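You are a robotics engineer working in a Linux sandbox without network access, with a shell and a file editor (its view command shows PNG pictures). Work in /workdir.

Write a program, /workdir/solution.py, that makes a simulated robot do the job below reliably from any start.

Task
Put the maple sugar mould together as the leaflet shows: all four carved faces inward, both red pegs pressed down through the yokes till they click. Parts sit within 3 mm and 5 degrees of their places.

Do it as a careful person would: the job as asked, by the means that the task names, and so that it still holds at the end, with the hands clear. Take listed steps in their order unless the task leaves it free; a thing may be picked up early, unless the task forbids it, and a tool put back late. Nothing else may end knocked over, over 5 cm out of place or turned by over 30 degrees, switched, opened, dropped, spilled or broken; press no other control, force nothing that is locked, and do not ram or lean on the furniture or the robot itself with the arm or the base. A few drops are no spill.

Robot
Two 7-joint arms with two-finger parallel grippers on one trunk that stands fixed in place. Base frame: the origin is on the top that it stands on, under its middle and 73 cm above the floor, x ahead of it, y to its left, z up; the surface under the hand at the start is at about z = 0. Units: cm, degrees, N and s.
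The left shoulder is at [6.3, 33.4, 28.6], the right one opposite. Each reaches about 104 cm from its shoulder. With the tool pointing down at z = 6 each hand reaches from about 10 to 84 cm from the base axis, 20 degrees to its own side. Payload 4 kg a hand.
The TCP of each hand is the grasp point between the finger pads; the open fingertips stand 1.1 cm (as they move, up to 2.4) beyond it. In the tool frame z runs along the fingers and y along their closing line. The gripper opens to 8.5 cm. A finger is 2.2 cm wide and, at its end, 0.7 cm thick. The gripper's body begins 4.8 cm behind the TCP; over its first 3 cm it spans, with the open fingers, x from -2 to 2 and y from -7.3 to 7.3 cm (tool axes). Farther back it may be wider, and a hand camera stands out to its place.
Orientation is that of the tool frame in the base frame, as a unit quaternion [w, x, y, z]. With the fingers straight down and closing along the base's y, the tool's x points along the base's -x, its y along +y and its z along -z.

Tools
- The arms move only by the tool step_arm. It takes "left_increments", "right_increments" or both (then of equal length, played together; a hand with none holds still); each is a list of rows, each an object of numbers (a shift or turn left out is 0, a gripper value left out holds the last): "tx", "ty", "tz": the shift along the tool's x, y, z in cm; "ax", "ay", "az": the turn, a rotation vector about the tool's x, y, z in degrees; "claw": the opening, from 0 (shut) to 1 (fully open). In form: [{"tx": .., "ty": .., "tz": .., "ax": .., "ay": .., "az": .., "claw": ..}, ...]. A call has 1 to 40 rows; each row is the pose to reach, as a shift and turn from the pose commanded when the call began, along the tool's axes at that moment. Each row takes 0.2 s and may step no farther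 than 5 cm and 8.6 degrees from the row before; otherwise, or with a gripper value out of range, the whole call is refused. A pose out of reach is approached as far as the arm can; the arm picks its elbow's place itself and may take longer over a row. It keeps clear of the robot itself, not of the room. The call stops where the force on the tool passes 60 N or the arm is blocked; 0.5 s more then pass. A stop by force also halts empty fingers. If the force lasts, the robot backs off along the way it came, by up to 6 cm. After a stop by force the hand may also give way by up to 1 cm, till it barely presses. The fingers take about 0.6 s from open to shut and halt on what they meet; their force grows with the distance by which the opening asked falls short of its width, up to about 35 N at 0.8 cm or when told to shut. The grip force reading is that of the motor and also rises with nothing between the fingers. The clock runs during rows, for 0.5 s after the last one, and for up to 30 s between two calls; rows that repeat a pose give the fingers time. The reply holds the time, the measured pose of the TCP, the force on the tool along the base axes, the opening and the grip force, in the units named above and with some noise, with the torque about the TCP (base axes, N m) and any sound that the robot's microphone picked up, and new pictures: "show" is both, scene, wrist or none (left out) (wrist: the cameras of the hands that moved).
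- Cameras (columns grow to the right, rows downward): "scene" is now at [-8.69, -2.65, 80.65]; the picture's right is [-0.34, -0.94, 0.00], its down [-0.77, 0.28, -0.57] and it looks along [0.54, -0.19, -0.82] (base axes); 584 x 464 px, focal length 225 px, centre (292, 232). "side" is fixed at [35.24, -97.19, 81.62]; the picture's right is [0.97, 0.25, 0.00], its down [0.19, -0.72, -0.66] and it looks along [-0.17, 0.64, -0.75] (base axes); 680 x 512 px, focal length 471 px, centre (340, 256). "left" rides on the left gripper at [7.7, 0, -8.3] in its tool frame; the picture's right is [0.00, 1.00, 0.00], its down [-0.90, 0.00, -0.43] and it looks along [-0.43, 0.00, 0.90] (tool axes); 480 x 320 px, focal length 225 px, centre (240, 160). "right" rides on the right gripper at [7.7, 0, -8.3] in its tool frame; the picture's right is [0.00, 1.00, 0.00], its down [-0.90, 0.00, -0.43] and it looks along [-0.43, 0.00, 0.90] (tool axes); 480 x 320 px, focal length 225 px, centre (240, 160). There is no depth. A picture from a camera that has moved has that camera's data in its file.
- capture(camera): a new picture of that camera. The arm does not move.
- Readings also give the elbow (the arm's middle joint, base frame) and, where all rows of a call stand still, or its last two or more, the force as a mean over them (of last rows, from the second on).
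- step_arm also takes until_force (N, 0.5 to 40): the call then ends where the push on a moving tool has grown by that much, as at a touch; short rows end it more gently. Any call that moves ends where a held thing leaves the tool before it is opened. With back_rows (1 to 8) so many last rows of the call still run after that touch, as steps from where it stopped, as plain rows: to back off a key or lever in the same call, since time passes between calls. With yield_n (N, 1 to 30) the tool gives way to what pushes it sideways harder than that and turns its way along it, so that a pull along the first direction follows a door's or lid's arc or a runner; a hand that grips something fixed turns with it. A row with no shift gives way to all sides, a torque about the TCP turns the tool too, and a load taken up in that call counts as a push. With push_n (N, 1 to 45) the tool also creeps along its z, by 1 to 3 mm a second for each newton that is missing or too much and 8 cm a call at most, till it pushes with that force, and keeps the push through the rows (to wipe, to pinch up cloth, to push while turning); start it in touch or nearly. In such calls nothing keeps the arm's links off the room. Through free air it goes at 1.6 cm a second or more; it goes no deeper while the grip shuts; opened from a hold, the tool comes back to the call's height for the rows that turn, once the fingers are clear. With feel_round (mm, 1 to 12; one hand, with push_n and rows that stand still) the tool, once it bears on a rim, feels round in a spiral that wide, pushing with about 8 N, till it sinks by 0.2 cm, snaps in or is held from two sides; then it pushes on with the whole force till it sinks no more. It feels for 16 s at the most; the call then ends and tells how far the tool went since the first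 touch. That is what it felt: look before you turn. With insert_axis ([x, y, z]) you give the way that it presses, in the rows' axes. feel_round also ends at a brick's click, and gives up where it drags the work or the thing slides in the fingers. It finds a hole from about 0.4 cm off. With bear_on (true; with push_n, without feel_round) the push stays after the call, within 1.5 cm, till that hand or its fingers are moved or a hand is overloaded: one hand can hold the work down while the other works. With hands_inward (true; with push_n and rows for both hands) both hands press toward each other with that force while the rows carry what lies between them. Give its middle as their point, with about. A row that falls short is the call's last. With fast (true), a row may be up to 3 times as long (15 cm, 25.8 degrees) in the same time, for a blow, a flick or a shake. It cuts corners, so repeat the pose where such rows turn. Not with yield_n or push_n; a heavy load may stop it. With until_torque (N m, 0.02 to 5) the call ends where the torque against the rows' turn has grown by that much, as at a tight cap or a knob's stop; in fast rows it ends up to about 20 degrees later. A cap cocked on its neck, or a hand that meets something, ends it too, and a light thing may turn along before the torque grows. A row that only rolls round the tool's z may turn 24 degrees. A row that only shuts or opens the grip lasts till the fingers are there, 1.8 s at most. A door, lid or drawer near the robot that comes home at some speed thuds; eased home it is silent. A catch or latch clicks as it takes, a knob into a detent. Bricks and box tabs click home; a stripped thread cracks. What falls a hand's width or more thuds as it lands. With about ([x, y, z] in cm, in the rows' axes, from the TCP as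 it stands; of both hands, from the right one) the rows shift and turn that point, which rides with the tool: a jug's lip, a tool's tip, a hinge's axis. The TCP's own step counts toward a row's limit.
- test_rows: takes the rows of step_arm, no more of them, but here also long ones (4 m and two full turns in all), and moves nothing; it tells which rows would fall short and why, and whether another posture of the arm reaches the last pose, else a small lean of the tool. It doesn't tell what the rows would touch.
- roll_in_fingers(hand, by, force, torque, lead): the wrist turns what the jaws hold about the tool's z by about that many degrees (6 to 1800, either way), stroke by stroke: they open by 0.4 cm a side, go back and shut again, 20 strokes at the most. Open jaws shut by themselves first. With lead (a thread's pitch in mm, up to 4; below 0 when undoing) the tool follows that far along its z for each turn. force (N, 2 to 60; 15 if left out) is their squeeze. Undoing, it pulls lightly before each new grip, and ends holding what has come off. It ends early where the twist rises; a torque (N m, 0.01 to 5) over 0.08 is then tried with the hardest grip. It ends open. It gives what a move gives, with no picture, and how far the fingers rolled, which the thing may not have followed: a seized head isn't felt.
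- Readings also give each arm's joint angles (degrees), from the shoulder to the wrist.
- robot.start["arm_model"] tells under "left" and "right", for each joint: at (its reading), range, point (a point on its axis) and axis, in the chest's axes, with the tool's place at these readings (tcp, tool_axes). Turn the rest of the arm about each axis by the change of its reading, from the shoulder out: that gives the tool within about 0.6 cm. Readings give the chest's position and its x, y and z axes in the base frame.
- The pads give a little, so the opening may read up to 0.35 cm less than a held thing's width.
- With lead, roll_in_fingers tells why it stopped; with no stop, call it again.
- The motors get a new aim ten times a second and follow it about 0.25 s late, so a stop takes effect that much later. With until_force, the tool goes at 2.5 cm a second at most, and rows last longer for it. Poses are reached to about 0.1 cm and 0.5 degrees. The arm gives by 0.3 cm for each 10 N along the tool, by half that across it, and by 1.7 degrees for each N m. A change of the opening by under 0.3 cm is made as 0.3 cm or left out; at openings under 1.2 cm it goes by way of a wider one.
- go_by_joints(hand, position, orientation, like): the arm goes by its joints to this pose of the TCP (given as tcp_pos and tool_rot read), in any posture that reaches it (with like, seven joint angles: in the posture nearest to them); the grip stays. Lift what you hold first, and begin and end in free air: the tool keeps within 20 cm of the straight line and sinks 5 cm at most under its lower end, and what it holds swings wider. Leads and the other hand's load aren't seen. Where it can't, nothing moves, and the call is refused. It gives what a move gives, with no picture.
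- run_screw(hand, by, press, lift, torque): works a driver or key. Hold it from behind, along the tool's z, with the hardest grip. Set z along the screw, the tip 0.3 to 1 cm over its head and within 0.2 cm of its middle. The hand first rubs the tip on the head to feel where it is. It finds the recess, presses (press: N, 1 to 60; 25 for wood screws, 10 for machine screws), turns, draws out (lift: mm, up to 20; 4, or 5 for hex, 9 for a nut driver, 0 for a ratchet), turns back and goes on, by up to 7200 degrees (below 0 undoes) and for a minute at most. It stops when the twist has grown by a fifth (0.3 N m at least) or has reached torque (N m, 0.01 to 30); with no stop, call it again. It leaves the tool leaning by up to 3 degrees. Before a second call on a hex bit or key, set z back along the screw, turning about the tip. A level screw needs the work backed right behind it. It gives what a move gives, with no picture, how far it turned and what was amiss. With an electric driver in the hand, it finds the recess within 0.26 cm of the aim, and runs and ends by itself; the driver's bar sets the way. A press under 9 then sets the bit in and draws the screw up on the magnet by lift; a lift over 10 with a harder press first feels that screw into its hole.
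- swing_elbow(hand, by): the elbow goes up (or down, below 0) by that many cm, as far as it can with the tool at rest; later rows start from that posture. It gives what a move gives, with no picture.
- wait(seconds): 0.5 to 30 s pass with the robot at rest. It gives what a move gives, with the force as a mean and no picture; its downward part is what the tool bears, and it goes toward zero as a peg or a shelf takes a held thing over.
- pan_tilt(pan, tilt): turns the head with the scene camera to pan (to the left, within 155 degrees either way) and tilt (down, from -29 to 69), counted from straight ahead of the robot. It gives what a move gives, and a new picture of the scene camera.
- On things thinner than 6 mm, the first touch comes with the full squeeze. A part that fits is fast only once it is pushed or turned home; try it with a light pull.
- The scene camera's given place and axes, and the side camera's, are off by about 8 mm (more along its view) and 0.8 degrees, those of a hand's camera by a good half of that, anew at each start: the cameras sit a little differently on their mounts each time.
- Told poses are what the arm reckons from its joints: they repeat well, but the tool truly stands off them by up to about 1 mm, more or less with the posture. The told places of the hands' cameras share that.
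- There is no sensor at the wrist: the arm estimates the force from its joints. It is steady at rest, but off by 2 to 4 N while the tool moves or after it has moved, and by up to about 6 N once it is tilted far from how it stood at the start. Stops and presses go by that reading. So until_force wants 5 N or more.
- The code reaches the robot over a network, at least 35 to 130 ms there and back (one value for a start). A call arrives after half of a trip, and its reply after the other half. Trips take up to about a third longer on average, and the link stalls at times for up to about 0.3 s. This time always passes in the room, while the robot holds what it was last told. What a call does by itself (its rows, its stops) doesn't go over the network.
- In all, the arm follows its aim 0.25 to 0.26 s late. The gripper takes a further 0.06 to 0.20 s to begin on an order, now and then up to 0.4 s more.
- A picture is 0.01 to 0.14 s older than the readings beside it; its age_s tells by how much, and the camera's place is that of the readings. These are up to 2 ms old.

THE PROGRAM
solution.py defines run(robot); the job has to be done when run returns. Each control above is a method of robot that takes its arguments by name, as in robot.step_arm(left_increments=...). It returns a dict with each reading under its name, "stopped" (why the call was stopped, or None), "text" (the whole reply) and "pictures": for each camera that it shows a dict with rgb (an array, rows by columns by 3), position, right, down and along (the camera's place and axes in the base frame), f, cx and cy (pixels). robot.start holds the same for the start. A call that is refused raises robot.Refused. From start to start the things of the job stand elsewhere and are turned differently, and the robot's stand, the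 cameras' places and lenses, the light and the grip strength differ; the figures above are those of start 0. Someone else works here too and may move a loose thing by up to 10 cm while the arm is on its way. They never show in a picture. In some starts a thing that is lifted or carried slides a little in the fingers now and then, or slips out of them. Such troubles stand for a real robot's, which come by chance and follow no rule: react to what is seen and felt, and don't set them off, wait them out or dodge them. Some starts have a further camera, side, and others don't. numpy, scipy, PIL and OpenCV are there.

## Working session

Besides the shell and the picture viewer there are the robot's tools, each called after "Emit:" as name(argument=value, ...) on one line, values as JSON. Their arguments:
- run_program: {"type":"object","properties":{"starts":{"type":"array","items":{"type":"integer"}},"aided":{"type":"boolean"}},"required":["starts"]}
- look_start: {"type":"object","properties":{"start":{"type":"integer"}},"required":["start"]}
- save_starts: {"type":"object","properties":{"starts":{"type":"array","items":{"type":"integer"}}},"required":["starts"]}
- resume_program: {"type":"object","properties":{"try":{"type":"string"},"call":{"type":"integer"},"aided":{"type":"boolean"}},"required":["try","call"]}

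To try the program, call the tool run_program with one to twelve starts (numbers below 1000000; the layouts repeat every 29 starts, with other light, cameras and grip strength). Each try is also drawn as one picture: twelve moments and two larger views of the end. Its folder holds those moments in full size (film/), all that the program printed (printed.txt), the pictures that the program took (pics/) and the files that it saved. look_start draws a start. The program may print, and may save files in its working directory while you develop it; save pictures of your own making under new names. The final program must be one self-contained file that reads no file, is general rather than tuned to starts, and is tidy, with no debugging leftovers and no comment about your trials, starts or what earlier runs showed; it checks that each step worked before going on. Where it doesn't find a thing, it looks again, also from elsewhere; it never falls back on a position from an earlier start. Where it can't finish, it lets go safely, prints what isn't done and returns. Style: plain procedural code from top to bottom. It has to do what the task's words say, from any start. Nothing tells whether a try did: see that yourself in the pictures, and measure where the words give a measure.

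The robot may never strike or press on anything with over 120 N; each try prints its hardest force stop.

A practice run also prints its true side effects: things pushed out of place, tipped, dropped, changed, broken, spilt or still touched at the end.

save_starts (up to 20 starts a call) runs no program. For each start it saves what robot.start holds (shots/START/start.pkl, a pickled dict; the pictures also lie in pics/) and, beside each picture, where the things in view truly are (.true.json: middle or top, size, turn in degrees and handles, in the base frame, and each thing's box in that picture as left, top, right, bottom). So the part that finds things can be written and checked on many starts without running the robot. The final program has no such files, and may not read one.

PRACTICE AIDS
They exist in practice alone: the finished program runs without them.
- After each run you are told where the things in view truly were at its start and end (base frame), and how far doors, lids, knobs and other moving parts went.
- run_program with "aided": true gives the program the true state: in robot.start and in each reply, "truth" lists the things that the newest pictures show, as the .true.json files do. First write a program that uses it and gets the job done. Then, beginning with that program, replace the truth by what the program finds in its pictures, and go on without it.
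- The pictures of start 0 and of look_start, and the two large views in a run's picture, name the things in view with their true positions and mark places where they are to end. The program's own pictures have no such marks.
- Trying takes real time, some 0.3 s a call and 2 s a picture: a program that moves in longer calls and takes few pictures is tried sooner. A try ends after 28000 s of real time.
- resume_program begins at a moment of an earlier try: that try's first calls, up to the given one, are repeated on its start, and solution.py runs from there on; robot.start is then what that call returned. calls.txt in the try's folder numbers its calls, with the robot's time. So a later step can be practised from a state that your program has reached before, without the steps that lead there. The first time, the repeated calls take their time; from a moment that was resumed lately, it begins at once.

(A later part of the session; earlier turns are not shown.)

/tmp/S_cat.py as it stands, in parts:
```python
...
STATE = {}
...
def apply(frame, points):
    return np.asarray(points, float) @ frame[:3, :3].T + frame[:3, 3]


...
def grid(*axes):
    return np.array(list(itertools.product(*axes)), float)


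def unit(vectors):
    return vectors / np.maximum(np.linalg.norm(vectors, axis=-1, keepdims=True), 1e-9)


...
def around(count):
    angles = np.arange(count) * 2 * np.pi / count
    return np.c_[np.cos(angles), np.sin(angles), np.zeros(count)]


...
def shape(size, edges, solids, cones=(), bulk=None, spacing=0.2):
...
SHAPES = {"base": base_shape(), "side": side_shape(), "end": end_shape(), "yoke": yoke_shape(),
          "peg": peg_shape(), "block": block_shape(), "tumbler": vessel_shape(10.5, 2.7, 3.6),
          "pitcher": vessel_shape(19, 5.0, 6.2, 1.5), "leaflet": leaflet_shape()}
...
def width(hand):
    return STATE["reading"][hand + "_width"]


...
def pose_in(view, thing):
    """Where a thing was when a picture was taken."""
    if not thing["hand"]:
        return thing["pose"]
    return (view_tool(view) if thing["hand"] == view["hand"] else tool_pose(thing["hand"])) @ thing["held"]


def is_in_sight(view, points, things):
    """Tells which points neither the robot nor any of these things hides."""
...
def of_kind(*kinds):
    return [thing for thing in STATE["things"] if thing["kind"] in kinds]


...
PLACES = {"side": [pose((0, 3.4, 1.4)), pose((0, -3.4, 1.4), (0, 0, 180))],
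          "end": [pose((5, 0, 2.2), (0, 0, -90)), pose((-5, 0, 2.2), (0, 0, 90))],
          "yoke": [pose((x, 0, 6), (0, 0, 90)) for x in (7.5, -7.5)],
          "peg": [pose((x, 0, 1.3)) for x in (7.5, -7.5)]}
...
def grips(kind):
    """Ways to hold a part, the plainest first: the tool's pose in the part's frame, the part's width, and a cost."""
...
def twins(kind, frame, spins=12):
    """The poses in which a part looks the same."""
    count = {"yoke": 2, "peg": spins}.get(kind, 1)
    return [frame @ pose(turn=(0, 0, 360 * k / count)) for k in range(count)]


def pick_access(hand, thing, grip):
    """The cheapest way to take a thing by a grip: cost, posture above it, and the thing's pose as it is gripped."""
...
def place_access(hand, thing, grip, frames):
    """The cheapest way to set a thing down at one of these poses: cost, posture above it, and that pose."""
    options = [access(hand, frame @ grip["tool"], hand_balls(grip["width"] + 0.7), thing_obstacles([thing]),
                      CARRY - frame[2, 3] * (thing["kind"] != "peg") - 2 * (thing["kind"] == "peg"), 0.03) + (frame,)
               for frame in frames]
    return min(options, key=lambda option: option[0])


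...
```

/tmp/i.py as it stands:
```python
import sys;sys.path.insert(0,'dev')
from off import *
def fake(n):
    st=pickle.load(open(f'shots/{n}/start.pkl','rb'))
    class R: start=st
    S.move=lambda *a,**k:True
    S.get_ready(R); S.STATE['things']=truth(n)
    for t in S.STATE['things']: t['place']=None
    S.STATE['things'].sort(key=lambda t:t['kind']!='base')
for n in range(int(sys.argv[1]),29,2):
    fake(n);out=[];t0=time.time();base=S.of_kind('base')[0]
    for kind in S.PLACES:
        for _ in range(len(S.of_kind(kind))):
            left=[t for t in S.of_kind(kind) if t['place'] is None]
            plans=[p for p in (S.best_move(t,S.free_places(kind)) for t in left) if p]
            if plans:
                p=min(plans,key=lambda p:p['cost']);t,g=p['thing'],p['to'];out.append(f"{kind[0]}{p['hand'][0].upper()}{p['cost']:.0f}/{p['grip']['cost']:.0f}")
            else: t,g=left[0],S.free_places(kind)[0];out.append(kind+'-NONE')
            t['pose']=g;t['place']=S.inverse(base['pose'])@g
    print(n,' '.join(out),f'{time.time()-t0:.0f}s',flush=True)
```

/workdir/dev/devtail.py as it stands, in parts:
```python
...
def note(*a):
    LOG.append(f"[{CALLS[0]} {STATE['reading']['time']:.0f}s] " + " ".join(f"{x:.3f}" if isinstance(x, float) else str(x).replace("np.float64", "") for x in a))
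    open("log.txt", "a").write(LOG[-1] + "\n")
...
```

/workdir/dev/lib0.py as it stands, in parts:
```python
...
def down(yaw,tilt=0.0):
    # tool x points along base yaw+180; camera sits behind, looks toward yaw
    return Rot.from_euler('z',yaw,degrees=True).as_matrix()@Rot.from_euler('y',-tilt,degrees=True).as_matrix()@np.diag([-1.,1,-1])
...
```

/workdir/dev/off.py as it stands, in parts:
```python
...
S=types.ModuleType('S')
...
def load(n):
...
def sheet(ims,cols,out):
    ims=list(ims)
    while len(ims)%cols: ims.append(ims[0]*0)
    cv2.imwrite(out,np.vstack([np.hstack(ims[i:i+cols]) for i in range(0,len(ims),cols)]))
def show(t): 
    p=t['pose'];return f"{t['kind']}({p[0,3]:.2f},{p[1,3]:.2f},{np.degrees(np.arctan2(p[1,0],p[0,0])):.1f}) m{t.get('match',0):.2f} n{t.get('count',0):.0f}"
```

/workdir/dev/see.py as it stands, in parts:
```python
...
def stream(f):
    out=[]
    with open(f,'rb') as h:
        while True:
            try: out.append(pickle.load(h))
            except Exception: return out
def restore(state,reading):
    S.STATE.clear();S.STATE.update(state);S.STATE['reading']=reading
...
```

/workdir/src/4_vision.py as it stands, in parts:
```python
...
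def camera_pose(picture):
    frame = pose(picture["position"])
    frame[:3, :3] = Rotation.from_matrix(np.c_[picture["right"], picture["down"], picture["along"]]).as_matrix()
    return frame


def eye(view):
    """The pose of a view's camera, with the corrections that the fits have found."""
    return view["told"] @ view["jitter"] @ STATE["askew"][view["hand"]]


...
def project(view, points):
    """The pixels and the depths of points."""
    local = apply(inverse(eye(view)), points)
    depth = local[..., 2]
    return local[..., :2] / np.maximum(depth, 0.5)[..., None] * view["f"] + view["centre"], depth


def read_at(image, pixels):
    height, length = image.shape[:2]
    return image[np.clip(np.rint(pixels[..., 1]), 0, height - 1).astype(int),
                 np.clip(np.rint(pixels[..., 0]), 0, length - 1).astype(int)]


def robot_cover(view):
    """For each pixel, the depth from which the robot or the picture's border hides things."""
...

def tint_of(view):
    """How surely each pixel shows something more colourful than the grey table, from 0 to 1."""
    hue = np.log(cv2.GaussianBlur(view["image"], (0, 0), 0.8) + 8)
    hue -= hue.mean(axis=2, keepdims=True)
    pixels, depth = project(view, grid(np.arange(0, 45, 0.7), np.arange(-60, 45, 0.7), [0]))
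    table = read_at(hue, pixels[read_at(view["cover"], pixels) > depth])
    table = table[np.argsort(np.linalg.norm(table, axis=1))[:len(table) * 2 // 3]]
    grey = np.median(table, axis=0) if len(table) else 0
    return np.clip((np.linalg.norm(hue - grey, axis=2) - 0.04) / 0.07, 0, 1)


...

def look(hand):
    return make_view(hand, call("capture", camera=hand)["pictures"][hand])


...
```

```bash
cd /workdir && cat > /tmp/j.py <<'EOF'
import sys;sys.path.insert(0,'dev')
from off import *
exec(open('/tmp/i.py').read().split('for n in range')[0].split('from off import *')[1])
for n in map(int,sys.argv[1:]):
    fake(n);base=S.of_kind('base')[0];print('==',n,show(base))
    for kind in S.PLACES:
        G=S.grips(kind)
        ts=S.of_kind(kind)
        for i,t in enumerate(ts):
            print(' ',show(t)[:-9],{h[0]:[round(min([c+g['cost'] for g in G for c in [S.pick_access(h,t,g)[0]]])  ,0), sum(S.pick_access(h,t,g)[0]<1e9 for g in G)] for h in S.HANDS}.__repr__().replace('np.float64','').replace('np.int64',''))
        for i,p in enumerate(S.PLACES[kind]):
            fr=S.twins(kind,base['pose']@p,4)
            print('     place',kind,i,fr[0][:2,3],{h[0]:[round(min([S.place_access(h,ts[i],g,fr)[0]+g['cost'] for g in G]),0), sum(S.place_access(h,ts[i],g,fr)[0]<1e9 for g in G)] for h in S.HANDS}.__repr__().replace('np.float64','').replace('np.int64',''),len(G))
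        for t,p in zip(ts,S.PLACES[kind]): t['pose']=base['pose']@p;t['place']=p
EOF
export OMP_NUM_THREADS=1; (python3 /tmp/j.py 0 6 9 > /tmp/j0.txt &  python3 /tmp/j.py 16 26 25 > /tmp/j1.txt; wait); cat /tmp/j0.txt /tmp/j1.txt
```

```text
== 0 base(14.70,-8.20,91.0) m0.00 n0
  side(28.00,20.10,-97.0) {'l': [(41.0), (24)], 'r': [(0.0), (29)]}
  side(34.70,16.80,-79.0) {'l': [(0.0), (35)], 'r': [(0.0), (31)]}
     place side 0 [11.301 -8.259] {'l': [(0.0), (18)], 'r': [(27.0), (10)]} 40
     place side 1 [18.099 -8.141] {'l': [(0.0), (31)], 'r': [(2.0), (23)]} 40
  end(17.80,-39.20,-125.0) {'l': [(67.0), (4)], 'r': [(97.0), (2)]}
  end(26.50,-40.60,-89.0) {'l': [(65.0), (2)], 'r': [(58.0), (6)]}
     place end 0 [14.613 -3.201] {'l': [(0.0), (10)], 'r': [(0.0), (10)]} 14
     place end 1 [ 14.787 -13.199] {'l': [(0.0), (14)], 'r': [(45.0), (6)]} 14
  yoke(40.90,-65.60,17.0) {'l': [(inf), 0], 'r': [(0.0), (56)]}
  yoke(33.30,-27.00,116.0) {'l': [(0.0), (56)], 'r': [(8.0), (56)]}
     place yoke 0 [14.569 -0.701] {'l': [(25.0), (32)], 'r': [(25.0), (32)]} 56
     place yoke 1 [ 14.831 -15.699] {'l': [(25.0), (32)], 'r': [(64.0), (20)]} 56
  peg(36.00,-49.40,99.0) {'l': [(inf), 0], 'r': [(0.0), (14)]}
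  peg(36.70,-54.30,99.0) {'l': [(inf), 0], 'r': [(0.0), (14)]}
     place peg 0 [14.569 -0.701] {'l': [(20.0), (2)], 'r': [(20.0), (2)]} 14
     place peg 1 [ 14.831 -15.699] {'l': [(20.0), (2)], 'r': [(inf), 0]} 14
== 6 base(21.60,23.40,-90.0) m0.00 n0
  side(10.00,52.70,-110.0) {'l': [(38.0), (4)], 'r': [(inf), 0]}
  side(34.00,48.80,-90.0) {'l': [(1.0), (29)], 'r': [(95.0), (2)]}
     place side 0 [25.  23.4] {'l': [(58.0), (17)], 'r': [(0.0), (29)]} 40
     place side 1 [18.2 23.4] {'l': [(64.0), (13)], 'r': [(0.0), (25)]} 40
  end(17.00,-2.20,-73.0) {'l': [(0.0), (10)], 'r': [(0.0), (10)]}
  end(9.20,-12.80,-117.0) {'l': [(0.0), (6)], 'r': [(39.0), (4)]}
     place end 0 [21.6 18.4] {'l': [(40.0), (3)], 'r': [(0.0), (11)]} 14
     place end 1 [21.6 28.4] {'l': [(61.0), (5)], 'r': [(0.0), (5)]} 14
  yoke(30.70,3.30,-6.0) {'l': [(0.0), (46)], 'r': [(0.0), (50)]}
  yoke(27.50,-28.60,-160.0) {'l': [(0.0), (26)], 'r': [(61.0), (18)]}
     place yoke 0 [21.6 15.9] {'l': [(25.0), (18)], 'r': [(25.0), (32)]} 56
     place yoke 1 [21.6 30.9] {'l': [(61.0), (16)], 'r': [(27.0), (20)]} 56
  peg(32.80,-16.30,89.0) {'l': [(0.0), (14)], 'r': [(0.0), (14)]}
  peg(32.70,-21.30,89.0) {'l': [(0.0), (14)], 'r': [(0.0), (14)]}
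     place peg 0 [21.6 15.9] {'l': [(53.0), (2)], 'r': [(20.0), (2)]} 14
     place peg 1 [21.6 30.9] {'l': [(inf), 0], 'r': [(25.0), (2)]} 14
== 9 base(16.30,-14.80,14.0) m0.00 n0
  side(21.20,12.10,-68.0) {'l': [(30.0), (19)], 'r': [(0.0), (27)]}
  side(29.70,17.20,-100.0) {'l': [(5.0), (38)], 'r': [(0.0), (27)]}
     place side 0 [ 15.477 -11.501] {'l': [(0.0), (40)], 'r': [(41.0), (21)]} 40
     place side 1 [ 17.123 -18.099] {'l': [(0.0), (27)], 'r': [(63.0), (14)]} 40
  end(19.20,-37.10,-115.0) {'l': [(40.0), (6)], 'r': [(92.0), (2)]}
  end(32.40,-40.20,-89.0) {'l': [(65.0), (3)], 'r': [(4.0), (11)]}
     place end 0 [ 21.151 -13.59 ] {'l': [(0.0), (12)], 'r': [(24.0), (8)]} 14
     place end 1 [ 11.449 -16.01 ] {'l': [(0.0), (6)], 'r': [(57.0), (4)]} 14
  yoke(4.40,-51.50,-68.0) {'l': [(inf), 0], 'r': [(39.0), (40)]}
  yoke(19.00,-61.80,-74.0) {'l': [(inf), 0], 'r': [(0.0), (56)]}
     place yoke 0 [ 23.577 -12.986] {'l': [(25.0), (24)], 'r': [(25.0), (32)]} 56
     place yoke 1 [  9.023 -16.614] {'l': [(25.0), (22)], 'r': [(62.0), (10)]} 56
  peg(35.90,-48.20,63.0) {'l': [(inf), 0], 'r': [(0.0), (14)]}
  peg(33.60,-52.70,63.0) {'l': [(inf), 0], 'r': [(0.0), (14)]}
     place peg 0 [ 23.577 -12.986] {'l': [(20.0), (2)], 'r': [(20.0), (2)]} 14
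     place peg 1 [  9.023 -16.614] {'l': [(20.0), (2)], 'r': [(inf), 0]} 14
== 16 base(20.50,24.30,-107.0) m0.00 n0
  side(13.40,49.70,-61.0) {'l': [(85.0), (6)], 'r': [(94.0), (2)]}
  side(27.10,51.00,-104.0) {'l': [(6.0), (12)], 'r': [(140.0), (1)]}
     place side 0 [23.751 23.306] {'l': [(67.0), (18)], 'r': [(0.0), (28)]} 40
     place side 1 [17.249 25.294] {'l': [(87.0), (7)], 'r': [(25.0), (19)]} 40
  end(11.40,1.80,-107.0) {'l': [(inf), 0], 'r': [(61.0), (3)]}
  end(20.00,-13.80,-104.0) {'l': [(0.0), (10)], 'r': [(39.0), (8)]}
     place end 0 [19.038 19.518] {'l': [(54.0), (3)], 'r': [(0.0), (5)]} 14
     place end 1 [21.962 29.082] {'l': [(67.0), (4)], 'r': [(0.0), (5)]} 14
  yoke(12.20,-12.70,-111.0) {'l': [(0.0), (50)], 'r': [(38.0), (48)]}
  yoke(20.50,6.00,-28.0) {'l': [(2.0), (52)], 'r': [(0.0), (52)]}
     place yoke 0 [18.307 17.128] {'l': [(59.0), (6)], 'r': [(25.0), (14)]} 56
     place yoke 1 [22.693 31.472] {'l': [(62.0), (12)], 'r': [(26.0), (24)]} 56
  peg(27.50,-16.30,123.0) {'l': [(0.0), (14)], 'r': [(0.0), (14)]}
  peg(30.30,-20.40,123.0) {'l': [(0.0), (14)], 'r': [(0.0), (14)]}
     place peg 0 [18.307 17.128] {'l': [(inf), 0], 'r': [(20.0), (2)]} 14
     place peg 1 [22.693 31.472] {'l': [(inf), 0], 'r': [(89.0), (2)]} 14
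== 26 base(24.70,28.20,-15.0) m0.00 n0
  side(23.80,50.80,-105.0) {'l': [(32.0), (10)], 'r': [(138.0), (1)]}
  side(35.50,49.00,-68.0) {'l': [(0.0), (31)], 'r': [(112.0), (2)]}
     place side 0 [25.58  31.484] {'l': [(38.0), (17)], 'r': [(7.0), (22)]} 40
     place side 1 [23.82  24.916] {'l': [(38.0), (15)], 'r': [(0.0), (22)]} 40
  end(12.70,3.50,-125.0) {'l': [(1.0), (4)], 'r': [(0.0), (8)]}
  end(15.70,-4.60,-83.0) {'l': [(0.0), (10)], 'r': [(1.0), (6)]}
     place end 0 [29.53  26.906] {'l': [(31.0), (14)], 'r': [(0.0), (8)]} 14
     place end 1 [19.87  29.494] {'l': [(107.0), (4)], 'r': [(0.0), (8)]} 14
  yoke(33.30,6.80,-172.0) {'l': [(0.0), (46)], 'r': [(0.0), (52)]}
  yoke(41.00,-33.20,177.0) {'l': [(54.0), (32)], 'r': [(0.0), (16)]}
     place yoke 0 [31.944 26.259] {'l': [(25.0), (32)], 'r': [(25.0), (32)]} 56
     place yoke 1 [17.456 30.141] {'l': [(103.0), (8)], 'r': [(75.0), (16)]} 56
  peg(38.50,-16.20,89.0) {'l': [(0.0), (14)], 'r': [(0.0), (14)]}
  peg(38.40,-21.20,89.0) {'l': [(0.0), (14)], 'r': [(0.0), (14)]}
     place peg 0 [31.944 26.259] {'l': [(20.0), (2)], 'r': [(20.0), (2)]} 14
     place peg 1 [17.456 30.141] {'l': [(inf), 0], 'r': [(inf), 0]} 14
== 25 base(33.40,11.50,-93.0) m0.00 n0
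  side(14.30,26.40,-99.0) {'l': [(86.0), (6)], 'r': [(84.0), (9)]}
  side(28.50,39.20,-109.0) {'l': [(42.0), (17)], 'r': [(80.0), (7)]}
     place side 0 [36.795 11.322] {'l': [(8.0), (23)], 'r': [(8.0), (16)]} 40
     place side 1 [30.005 11.678] {'l': [(0.0), (37)], 'r': [(0.0), (35)]} 40
  end(34.60,-18.70,-63.0) {'l': [(0.0), (10)], 'r': [(0.0), (14)]}
  end(19.80,-21.50,-53.0) {'l': [(0.0), (10)], 'r': [(89.0), (6)]}
     place end 0 [33.138  6.507] {'l': [(0.0), (6)], 'r': [(0.0), (7)]} 14
     place end 1 [33.662 16.493] {'l': [(0.0), (7)], 'r': [(0.0), (11)]} 14
  yoke(44.30,-28.20,-87.0) {'l': [(inf), 0], 'r': [(98.0), (12)]}
  yoke(26.60,-19.50,96.0) {'l': [(0.0), (54)], 'r': [(26.0), (56)]}
     place yoke 0 [33.007  4.01 ] {'l': [(25.0), (28)], 'r': [(25.0), (32)]} 56
     place yoke 1 [33.793 18.99 ] {'l': [(25.0), (20)], 'r': [(25.0), (24)]} 56
  peg(36.10,-30.60,91.0) {'l': [(38.0), (12)], 'r': [(0.0), (14)]}
  peg(36.20,-35.60,91.0) {'l': [(48.0), (12)], 'r': [(0.0), (14)]}
     place peg 0 [33.007  4.01 ] {'l': [(20.0), (2)], 'r': [(20.0), (2)]} 14
     place peg 1 [33.793 18.99 ] {'l': [(20.0), (2)], 'r': [(20.0), (2)]} 14
```

```bash
cd /workdir && ls runs; cat dev/e3.py; ls runs/00[1-4]_*; grep -h miss runs/007_start4/log.txt | cut -c1-75 | head -30
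```

```text
003_start0
004_start13
005_start1
005_start16
005_start17
005_start2
005_start25
005_start9
006_start27
006_start4
006_start5
006_start8
007_start11
007_start24
007_start4
007_start7
SHAPES={}
import pickle,time
np.set_printoptions(precision=3,suppress=True,linewidth=160)
SURVEY=[(36,10,0,15),(16,10,20,0),(26,20,90,0),(30,10,180,-5),(34,48,180,-5),(22,8,-90,-5),(26,50,-90,-12),(34,42,-15,12)]
def run(robot):
    STATE.update(robot=robot,reading=robot.start,things=[],wall=58.)
    read_arm_models(robot.start)
    V=[]
    def snap(h,p): V.append(dict(hand=h,pic=p,tool=tool_pose(h),width=width(h),joints={k:joints(k) for k in HANDS}))
    for h in HANDS: snap(h,robot.start['pictures'][h])
    for h in HANDS:
        t=tool_pose(h); move(h,raised(t,max(0,35-t[2,3])))
    def at(h,x,y,yaw,tilt):
        s=1 if h=='left' else -1
        t0=time.time(); s0=STATE['reading']['time']
        ok=go_to(h,pointing_down((x,s*y,35),s*yaw,tilt))
        (h,x,y,yaw,ok,joints(h),round(time.time()-t0,1),round(STATE['reading']['time']-s0,1))
        return ok
    at('right',30,50,0,0)
    for h in HANDS:
        for v in SURVEY:
            if at(h,*v):
                t0=time.time(); snap(h,call('capture',camera=h)['pictures'][h])
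        at(h,30,50,-15,0)
    pickle.dump((V,{k:v for k,v in robot.start.items() if k!='pictures'}),open('survey.pkl','wb'))
    h='left'
    L=[]
    tgt=pointing_down((30,25,30),-70)
    go_to(h,tgt)
    def rec(tag): L.append((tag,twist(inverse(tgt)@tool_pose(h)),joints(h)))
    for i in range(4): call('wait',seconds=1.0); rec('wait')
    for k,d in (('ty',.03),('tx',.03),('az',.12)):
        for sg in (1,-1):
            for i in range(7): step(h,[{k:d*sg}]); rec(k+str(sg))
    for i in range(10): step(h,[{'tz':.2}]); rec('tz')
    for i in range(4): step(h,[{'tz':-1}]); rec('up');step(h,[{'tz':.5},{'tz':1},{'tz':1}]); rec('dn')
    open('log.txt','w').write('\n'.join(f'{a} {b.round(2)} {c}' for a,b,c in L))
runs/003_start0:
calls.txt
film
film.png
pics
printed.txt
solution.py

runs/004_start13:
calls.txt
film
film.png
pics
pics.pkl
printed.txt
solution.py
[65 208s] miss [ 0.002 -0.079 -9.281 -0.063  0.063  0.076] held [-0.038 -0.
[67 210s] miss [ 0.071 -0.034  0.005 -0.08   0.09  -0.303] held [-0.037 -0.
[69 212s] miss [-0.023  0.026  0.019  0.254 -0.215 -0.086] held [-0.037 -0.
[71 214s] miss [ 0.038 -0.077 -0.005 -0.448 -0.112  0.083] held [-0.036 -0.
[73 215s] miss [-0.043  0.026 -0.02   0.18   0.333  0.104] held [-0.037 -0.
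[75 217s] miss [ 0.015  0.025 -0.027  0.183 -0.203  0.097] held [-0.036 -0.
[100 260s] miss [ 0.159  0.085 -9.247  0.156  0.084  0.377] held [ 0.018 -0
[102 263s] miss [ 0.005  0.029 -0.002 -0.027 -0.08  -0.106] held [ 0.015 -0
[104 264s] miss [ 0.006 -0.048  0.017 -0.042  0.022 -0.265] held [ 0.001 -0
[106 266s] miss [-0.036  0.039 -0.042  0.205  0.166  0.151] held [ 0.021 -0
[108 267s] miss [ 0.009 -0.096  0.064 -0.399 -0.148  0.25 ] held [ 0.013 -0
[110 269s] miss [ 0.01   0.077 -0.015  0.252 -0.066 -0.149] held [ 0.016 -0
[135 323s] miss [ 0.037 -0.158 -3.441 -0.065 -0.008 -0.706] held [ 0.027 -0
[137 324s] miss [-0.018 -0.076  0.034 -0.111  0.3    0.247] held [ 0.034 -0
[139 326s] miss [ 0.042  0.109 -0.047  0.371 -0.46  -0.036] held [ 0.033 -0
[141 327s] miss [-0.061 -0.085 -0.014 -0.172  0.169 -0.157] held [ 0.035 -0
[143 329s] miss [ 0.095 -0.012  0.032 -0.243 -0.018  0.101] held [ 0.041 -0
[145 331s] miss [-0.061  0.064 -0.03   0.292  0.17  -0.116] held [ 0.037 -0
[169 371s] miss [ 0.112 -0.183 -3.479 -0.101  0.068 -0.391] held [ 0.007 -0
[171 372s] miss [-0.006 -0.004  0.007 -0.131 -0.314  0.189] held [ 0.015 -0
[173 374s] miss [ 0.064  0.057 -0.005 -0.003  0.304  0.105] held [ 0.014 -0
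[175 375s] miss [ 0.011 -0.067 -0.027 -0.092 -0.287 -0.018] held [ 0.014 -0
[177 377s] miss [-0.08   0.028 -0.014  0.31   0.158  0.061] held [ 0.015 -0
[179 378s] miss [ 0.079  0.04   0.039 -0.034 -0.045  0.22 ] held [ 0.012 -0
[205 424s] miss [-0.018  0.032 -3.489 -0.007 -0.035  0.565] held [-0.008  0
[207 425s] miss [-0.033 -0.005  0.07   0.075  0.074  0.198] held [-0.013  0
[209 426s] miss [ 0.002  0.018 -0.023  0.021  0.007 -0.42 ] held [-0.01   0
[211 428s] miss [-0.034 -0.019 -0.026 -0.279  0.203  0.26 ] held [-0.01   0
[213 430s] miss [ 0.066  0.026 -0.028  0.068 -0.231 -0.129] held [-0.011  0
[215 431s] miss [-0.046  0.012  0.016 -0.043 -0.171 -0.035] held [-0.011  0
```

```bash
cd /workdir && cat runs/005_start1/log.txt | cut -c1-130 | sed -n 1,70p
```

```text
cat: runs/005_start1/log.txt: No such file or directory
```

```bash
cd /workdir && ls runs/006_start4; cat runs/006_start4/log.txt | cut -c1-130 | sed -n 1,70p
```

```text
calls.txt
film
film.png
log.txt
pics
printed.txt
solution.py
survey.pkl
wait [ 0.01  0.    0.   -0.25  0.04 -0.11] [  16.8   -6.5   -1.3  113.9    0.    72.4 -128.3]
wait [ 0.01  0.   -0.01 -0.25  0.04 -0.11] [  16.8   -6.5   -1.3  113.9    0.    72.4 -128.3]
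wait [ 0.01  0.   -0.01 -0.25  0.04 -0.11] [  16.8   -6.5   -1.3  113.9    0.    72.4 -128.3]
wait [ 0.01  0.   -0.01 -0.25  0.04 -0.11] [  16.8   -6.5   -1.3  113.9    0.    72.4 -128.3]
ty1 [ 0.01  0.   -0.01 -0.25  0.04 -0.11] [  16.8   -6.5   -1.3  113.9    0.    72.4 -128.3]
ty1 [-0.05  0.08 -0.03 -0.25  0.04 -0.11] [  16.8   -6.3   -1.3  113.8    0.    72.4 -128.2]
ty1 [-0.05  0.07 -0.02 -0.25  0.04 -0.11] [  16.8   -6.3   -1.3  113.8    0.    72.4 -128.2]
ty1 [ 0.04  0.12 -0.03 -0.25  0.04 -0.11] [  16.7   -6.4   -1.2  113.8    0.    72.4 -128. ]
ty1 [ 0.04  0.11 -0.04 -0.25  0.04 -0.11] [  16.7   -6.4   -1.2  113.8    0.    72.4 -128. ]
ty1 [ 0.01  0.22 -0.01 -0.25  0.04 -0.11] [  16.7   -6.2   -1.2  113.7    0.    72.4 -128. ]
ty1 [ 0.01  0.21 -0.01 -0.25  0.04 -0.11] [  16.7   -6.2   -1.2  113.7    0.    72.4 -128. ]
ty-1 [ 0.01  0.21 -0.01 -0.25  0.04 -0.11] [  16.7   -6.2   -1.2  113.7    0.    72.4 -128. ]
ty-1 [ 0.01  0.21 -0.01 -0.25  0.04 -0.11] [  16.7   -6.2   -1.2  113.7    0.    72.4 -128. ]
ty-1 [ 0.05  0.12 -0.01 -0.25  0.04 -0.11] [  16.7   -6.4   -1.2  113.8    0.    72.4 -128. ]
ty-1 [ 0.05  0.12 -0.01 -0.25  0.04 -0.11] [  16.7   -6.4   -1.2  113.8    0.    72.4 -128. ]
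ty-1 [ 0.05  0.12 -0.01 -0.25  0.04 -0.11] [  16.7   -6.4   -1.2  113.8    0.    72.4 -128. ]
ty-1 [-0.08  0.07 -0.01 -0.25  0.04 -0.11] [  16.8   -6.3   -1.3  113.8    0.    72.4 -128.2]
ty-1 [-0.01 -0.04 -0.02 -0.25  0.04 -0.11] [  16.8   -6.5   -1.4  113.9    0.    72.4 -128.3]
tx1 [-0.01 -0.03 -0.03 -0.25  0.04 -0.11] [  16.8   -6.5   -1.4  113.9    0.    72.4 -128.3]
tx1 [ 0.08  0.01  0.   -0.25  0.04 -0.11] [  16.7   -6.5   -1.2  114.     0.    72.4 -128.1]
tx1 [ 0.07  0.01 -0.01 -0.25  0.04 -0.11] [  16.7   -6.5   -1.3  114.     0.    72.4 -128.1]
tx1 [ 0.08  0.02  0.   -0.25  0.04 -0.11] [  16.7   -6.5   -1.3  114.     0.    72.4 -128.1]
tx1 [ 0.08  0.01  0.   -0.25  0.04 -0.11] [  16.7   -6.5   -1.3  114.     0.    72.4 -128.1]
tx1 [ 0.23 -0.03 -0.01 -0.25  0.04 -0.11] [  16.6   -6.7   -1.2  114.1    0.    72.4 -127.9]
tx1 [ 0.22 -0.04 -0.01 -0.25  0.04 -0.11] [  16.7   -6.7   -1.2  114.1    0.    72.4 -127.9]
tx-1 [ 0.22 -0.04 -0.01 -0.25  0.04 -0.11] [  16.7   -6.7   -1.2  114.1    0.    72.4 -127.9]
tx-1 [ 0.22 -0.04 -0.01 -0.25  0.04 -0.11] [  16.7   -6.7   -1.2  114.1    0.    72.4 -127.9]
tx-1 [ 0.09  0.    0.01 -0.19  0.13 -0.11] [  16.7   -6.5   -1.3  114.     0.    72.4 -128. ]
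tx-1 [ 0.13 -0.01  0.   -0.25  0.04 -0.11] [  16.7   -6.6   -1.2  114.     0.    72.4 -128. ]
tx-1 [ 0.02 -0.03  0.02 -0.25  0.04 -0.11] [  16.8   -6.6   -1.4  114.     0.    72.4 -128.2]
tx-1 [ 0.03 -0.03  0.03 -0.25  0.04 -0.11] [  16.7   -6.5   -1.4  114.     0.    72.4 -128.2]
tx-1 [ 0.03 -0.03  0.02 -0.25  0.04 -0.11] [  16.7   -6.5   -1.4  114.     0.    72.4 -128.2]
az1 [ 0.03 -0.03  0.02 -0.25  0.04 -0.11] [  16.7   -6.5   -1.4  114.     0.    72.4 -128.2]
az1 [-0.    0.03  0.01 -0.16 -0.03  0.37] [  16.8   -6.4   -1.3  113.9    0.    72.4 -127.7]
az1 [ 0.01  0.    0.   -0.16 -0.03  0.37] [  16.8   -6.5   -1.3  113.9    0.    72.4 -127.7]
az1 [ 0.01  0.    0.   -0.16 -0.03  0.37] [  16.8   -6.5   -1.3  113.9    0.    72.4 -127.7]
az1 [ 0.01  0.    0.   -0.16 -0.03  0.37] [  16.8   -6.5   -1.3  113.9    0.    72.4 -127.7]
az1 [ 0.01  0.    0.   -0.16 -0.03  0.88] [  16.8   -6.5   -1.3  113.9    0.    72.4 -127.2]
az1 [ 0.01  0.    0.   -0.16 -0.03  0.88] [  16.8   -6.5   -1.3  113.9    0.    72.4 -127.2]
az-1 [ 0.01  0.    0.   -0.16 -0.03  0.88] [  16.8   -6.5   -1.3  113.9    0.    72.4 -127.2]
az-1 [ 0.01  0.    0.   -0.16 -0.03  0.88] [  16.8   -6.5   -1.3  113.9    0.    72.4 -127.2]
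az-1 [ 0.01  0.    0.01 -0.16 -0.03  0.37] [  16.8   -6.5   -1.3  113.9    0.    72.4 -127.7]
az-1 [ 0.01  0.    0.01 -0.16 -0.03  0.37] [  16.8   -6.5   -1.3  113.9    0.    72.4 -127.7]
az-1 [ 0.01  0.    0.   -0.16 -0.03  0.37] [  16.8   -6.5   -1.3  113.9    0.    72.4 -127.7]
az-1 [ 0.01  0.    0.01 -0.16 -0.03  0.37] [  16.8   -6.5   -1.3  113.9    0.    72.4 -127.7]
az-1 [ 0.01  0.    0.01 -0.25  0.04 -0.11] [  16.7   -6.5   -1.4  113.9    0.    72.4 -128.2]
tz [ 0.01  0.    0.21 -0.25  0.04 -0.11] [  16.7   -6.4   -1.4  114.3    0.    72.  -128.2]
tz [ 0.02 -0.02  0.42 -0.25  0.04 -0.11] [  16.7   -6.3   -1.4  114.6    0.    71.6 -128.2]
tz [ 0.02 -0.02  0.65 -0.25  0.04 -0.11] [  16.7   -6.2   -1.4  114.9    0.    71.2 -128.2]
tz [-0.    0.01  0.79 -0.25  0.04 -0.11] [  16.7   -6.1   -1.4  115.1    0.    70.9 -128.2]
tz [ 0.01  0.01  1.   -0.25  0.04 -0.11] [  16.6   -6.    -1.5  115.4    0.    70.4 -128.2]
tz [-0.02 -0.01  1.2  -0.25  0.04 -0.11] [  16.6   -5.9   -1.5  115.8    0.    70.  -128.2]
tz [ 0.01 -0.02  1.42 -0.19  0.13 -0.11] [  16.6   -5.8   -1.5  116.1    0.    69.6 -128.2]
tz [ 0.04 -0.02  1.62 -0.19  0.13 -0.11] [  16.6   -5.7   -1.5  116.4    0.    69.2 -128.2]
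tz [ 0.01  0.    1.84 -0.25  0.04 -0.11] [  16.6   -5.6   -1.5  116.7    0.    68.7 -128.2]
tz [-0.    0.01  1.97 -0.25  0.04 -0.11] [  16.6   -5.4   -1.5  116.9    0.    68.4 -128.2]
up [-0.    0.01  1.02 -0.25  0.04 -0.11] [  16.5   -6.    -1.6  115.5    0.    70.3 -128.2]
dn [ 0.   -0.01  2.   -0.25  0.04 -0.11] [  16.5   -5.5   -1.7  116.9    0.    68.4 -128.2]
up [ 0.   -0.01  0.94 -0.25  0.04 -0.11] [  16.4   -6.1   -1.7  115.4    0.    70.4 -128.2]
dn [ 0.03 -0.02  2.   -0.25  0.04 -0.11] [  16.4   -5.4   -1.8  116.9    0.    68.4 -128.2]
up [ 0.   -0.03  0.97 -0.25  0.04 -0.11] [  16.3   -6.1   -1.8  115.5    0.    70.4 -128.2]
dn [ 0.01 -0.04  2.02 -0.25  0.04 -0.11] [  16.2   -5.5   -1.9  117.     0.    68.4 -128.2]
up [ 0.02 -0.02  0.95 -0.25  0.04 -0.11] [  16.2   -6.1   -1.9  115.4   -0.1   70.5 -128.2]
dn [ 0.01 -0.02  1.98 -0.25  0.04 -0.11] [  16.1   -5.5   -2.   116.9    0.    68.4 -128.2]
```

```bash
cd /workdir
cp -r src /tmp/src_ctx2
python3 - <<'EOF'
import re
p='/workdir/src/4_vision.py'; s=open(p).read()
# colour
old=s[s.index('def tint_of(view):'):s.index('def look(hand):')]
new='''def colours_of(view):
    """How surely each pixel shows something more colourful than the grey table, and how surely something red."""
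    hue = np.log(cv2.GaussianBlur(view["image"], (0, 0), 0.8) + 8)
    hue -= hue.mean(axis=2, keepdims=True)
    pixels, depth = project(view, grid(np.arange(0, 45, 0.7), np.arange(-60, 45, 0.7), [0]))
    table = read_at(hue, pixels[read_at(view["cover"], pixels) > depth])
    table = table[np.argsort(np.linalg.norm(table, axis=1))[:len(table) * 2 // 3]]
    hue -= np.median(table, axis=0) if len(table) else 0
    tint = np.clip((np.linalg.norm(hue, axis=2) - 0.04) / 0.07, 0, 1)
    return tint, np.clip((hue @ [1, -2.6, 1.6] - 0.1) / 0.25, 0, 1) * (hue[..., 0] > 0.15)


def make_view(hand, picture):
    image = cv2.GaussianBlur(picture["rgb"].astype(np.float32), (0, 0), 0.5)
    view = {"hand": hand, "told": camera_pose(picture), "jitter": np.eye(4), "image": image, "f": picture["f"],
            "centre": np.array([picture["cx"], picture["cy"]]) - 0.5, "opening": width(hand)}
    view["cover"] = robot_cover(view)
    view["tint"], view["red"] = colours_of(view)
    return view


'''
s=s.replace(old,new)
open(p,'w').write(s)
EOF
cat > /tmp/k.py <<'EOF'
import sys;sys.path.insert(0,'dev')
from off import *
from see import stream,restore
ims=[]
for n in (1,9,16,25):
    V=load(n)
    v=max(V,key=lambda v:(v['red']>.5).sum()*(1))
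    for v in (V[8],V[15]):
        im=v['image'].copy(); m=v['red'][...,None]
        ims.append(np.hstack([im,im*0.4*(1-m)+m*255])[:,:,::-1].clip(0,255).astype(np.uint8))
for r,c in (('007_start4',322),('007_start7',295)):
    P=stream(f'runs/{r}/pics.pkl'); n,h,pic,rd,st=min(P,key=lambda p:abs(p[0]-c)); restore(st,rd); v=S.make_view(h,pic)
    im=v['image'].copy(); m=v['red'][...,None]
    ims.append(np.hstack([im,im*0.4*(1-m)+m*255])[:,:,::-1].clip(0,255).astype(np.uint8))
sheet([cv2.resize(i,None,fx=.75,fy=.75,interpolation=cv2.INTER_AREA) for i in ims],2,'/tmp/a.png')
EOF
python3 /tmp/k.py
```

```text
(no output)
```

View /tmp/a.png

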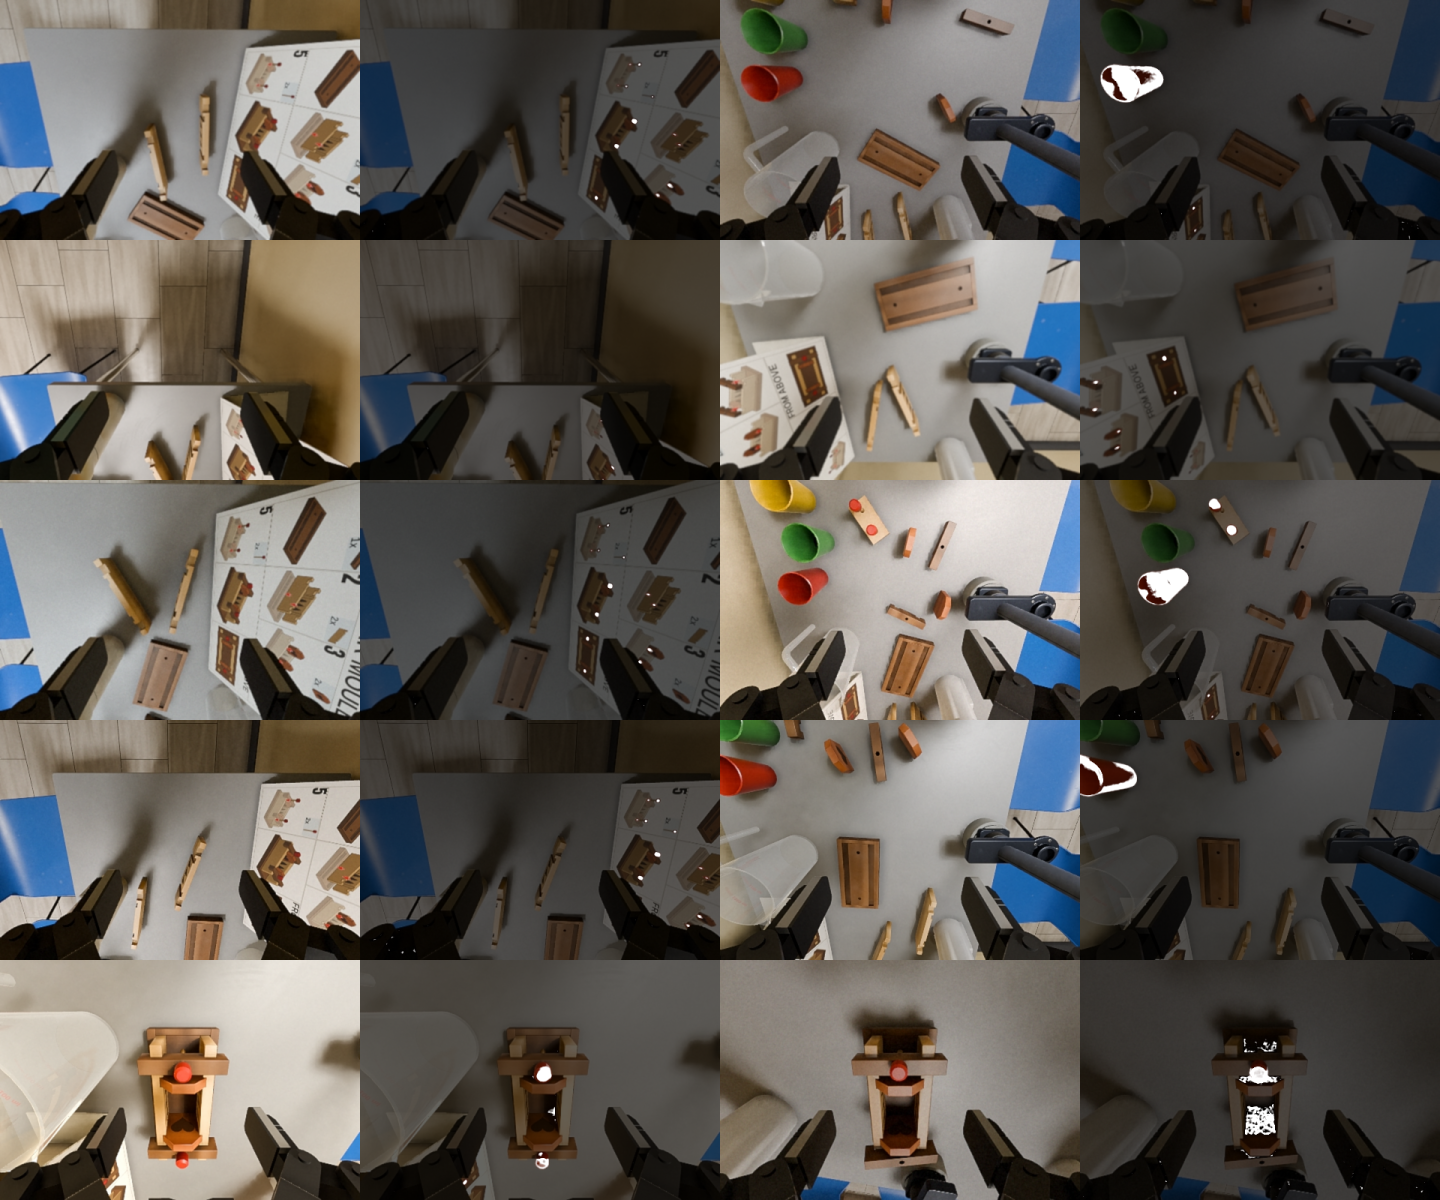

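```bash
cd /workdir && cat > /tmp/k2.py <<'EOF'
import sys;sys.path.insert(0,'dev')
from off import *
from see import stream,restore
PEG,WOOD=[],[]
def bal(v):
    im=cv2.GaussianBlur(v['image'],(0,0),.8)
    pixels, depth = S.project(v, S.grid(np.arange(0, 45, 0.7), np.arange(-60, 45, 0.7), [0]))
    t=S.read_at(im,pixels[S.read_at(v['cover'],pixels)>depth]); h=np.log(t+8); h-=h.mean(1,keepdims=True)
    g=np.median(h[np.argsort(np.linalg.norm(h,axis=1))[:len(h)*2//3]],0)
    return im/np.exp(g)
for r in ('007_start4','007_start7','007_start11','007_start24'):
    P=stream(f'runs/{r}/pics.pkl')
    for n,h,pic,rd,st in P[16::2]:
        restore(st,rd); v=S.make_view(h,pic); im=bal(v)
        for t in S.STATE['things']:
            if t['kind']=='peg':
                pts=S.apply(S.pose_in(v,t),np.r_[S.around(6)*.4+[0,0,9.45],S.around(8)*.97+[0,0,8.5]])
                ok=S.is_in_sight(v,pts+S.unit(S.eye(v)[:3,3]-pts)*.3,S.STATE['things'])
                c=S.project(v,S.apply(S.pose_in(v,t),(0,0,8.8)))[0]; px=S.project(v,pts)[0]; px=c+(px-c)*.6
                PEG+=list(S.read_at(im,px[ok]))
        pm=np.zeros(im.shape[:2],np.uint8)
        for t in S.STATE['things']:
            if t['kind']=='peg':
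                c,d=S.project(v,S.apply(S.pose_in(v,t),(0,0,8.6))); cv2.circle(pm,tuple(c.astype(int).clip(-999,999).tolist()),int(min(200,v['f']*1.8/max(d,1))),1,-1)
        for t in S.STATE['things']:
            if t['kind'] in('base','side','end','yoke','block'):
                pts=S.apply(S.pose_in(v,t),S.SHAPES[t['kind']]['skin']); px,d=S.project(v,pts)
                ok=(S.read_at(v['cover'],px)>d)&(S.read_at(pm,px)==0); WOOD+=list(S.read_at(im,px[ok]))
PEG,WOOD=np.array(PEG),np.array(WOOD);print(len(PEG),len(WOOD))
img=np.full((520,1040,3),255,np.uint8)
for A,c in((WOOD,(0,140,0)),(PEG,(0,0,255))):
    for R,G,B in A[:: max(1,len(A)//30000)]:
        cv2.circle(img,(int((R-G)*3)+20,int(400-(G-B)*4)),1,c,-1)
        cv2.circle(img,(int((R-G)/(R+20)*500)+540,int(400-(G-B)/(R+20)*800)),1,c,-1)
cv2.line(img,(0,400),(1040,400),(0,0,0));cv2.imwrite('/tmp/a.png',img)
for k in (2,3,4):
  for t in (10,20,30):
    f=lambda A:((A[:,0]-A[:,1])-k*(A[:,1]-A[:,2])>t)&(A[:,0]-A[:,1]>20)
    print(k,t,f(PEG).mean().round(3),f(WOOD).mean().round(4))
EOF
python3 /tmp/k2.py
```

```text
302 183523
2 10 1.0 0.001
2 20 0.98 0.0
2 30 0.911 0.0
3 10 0.917 0.0
3 20 0.818 0.0
3 30 0.659 0.0
4 10 0.619 0.0
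4 20 0.493 0.0
4 30 0.318 0.0
```

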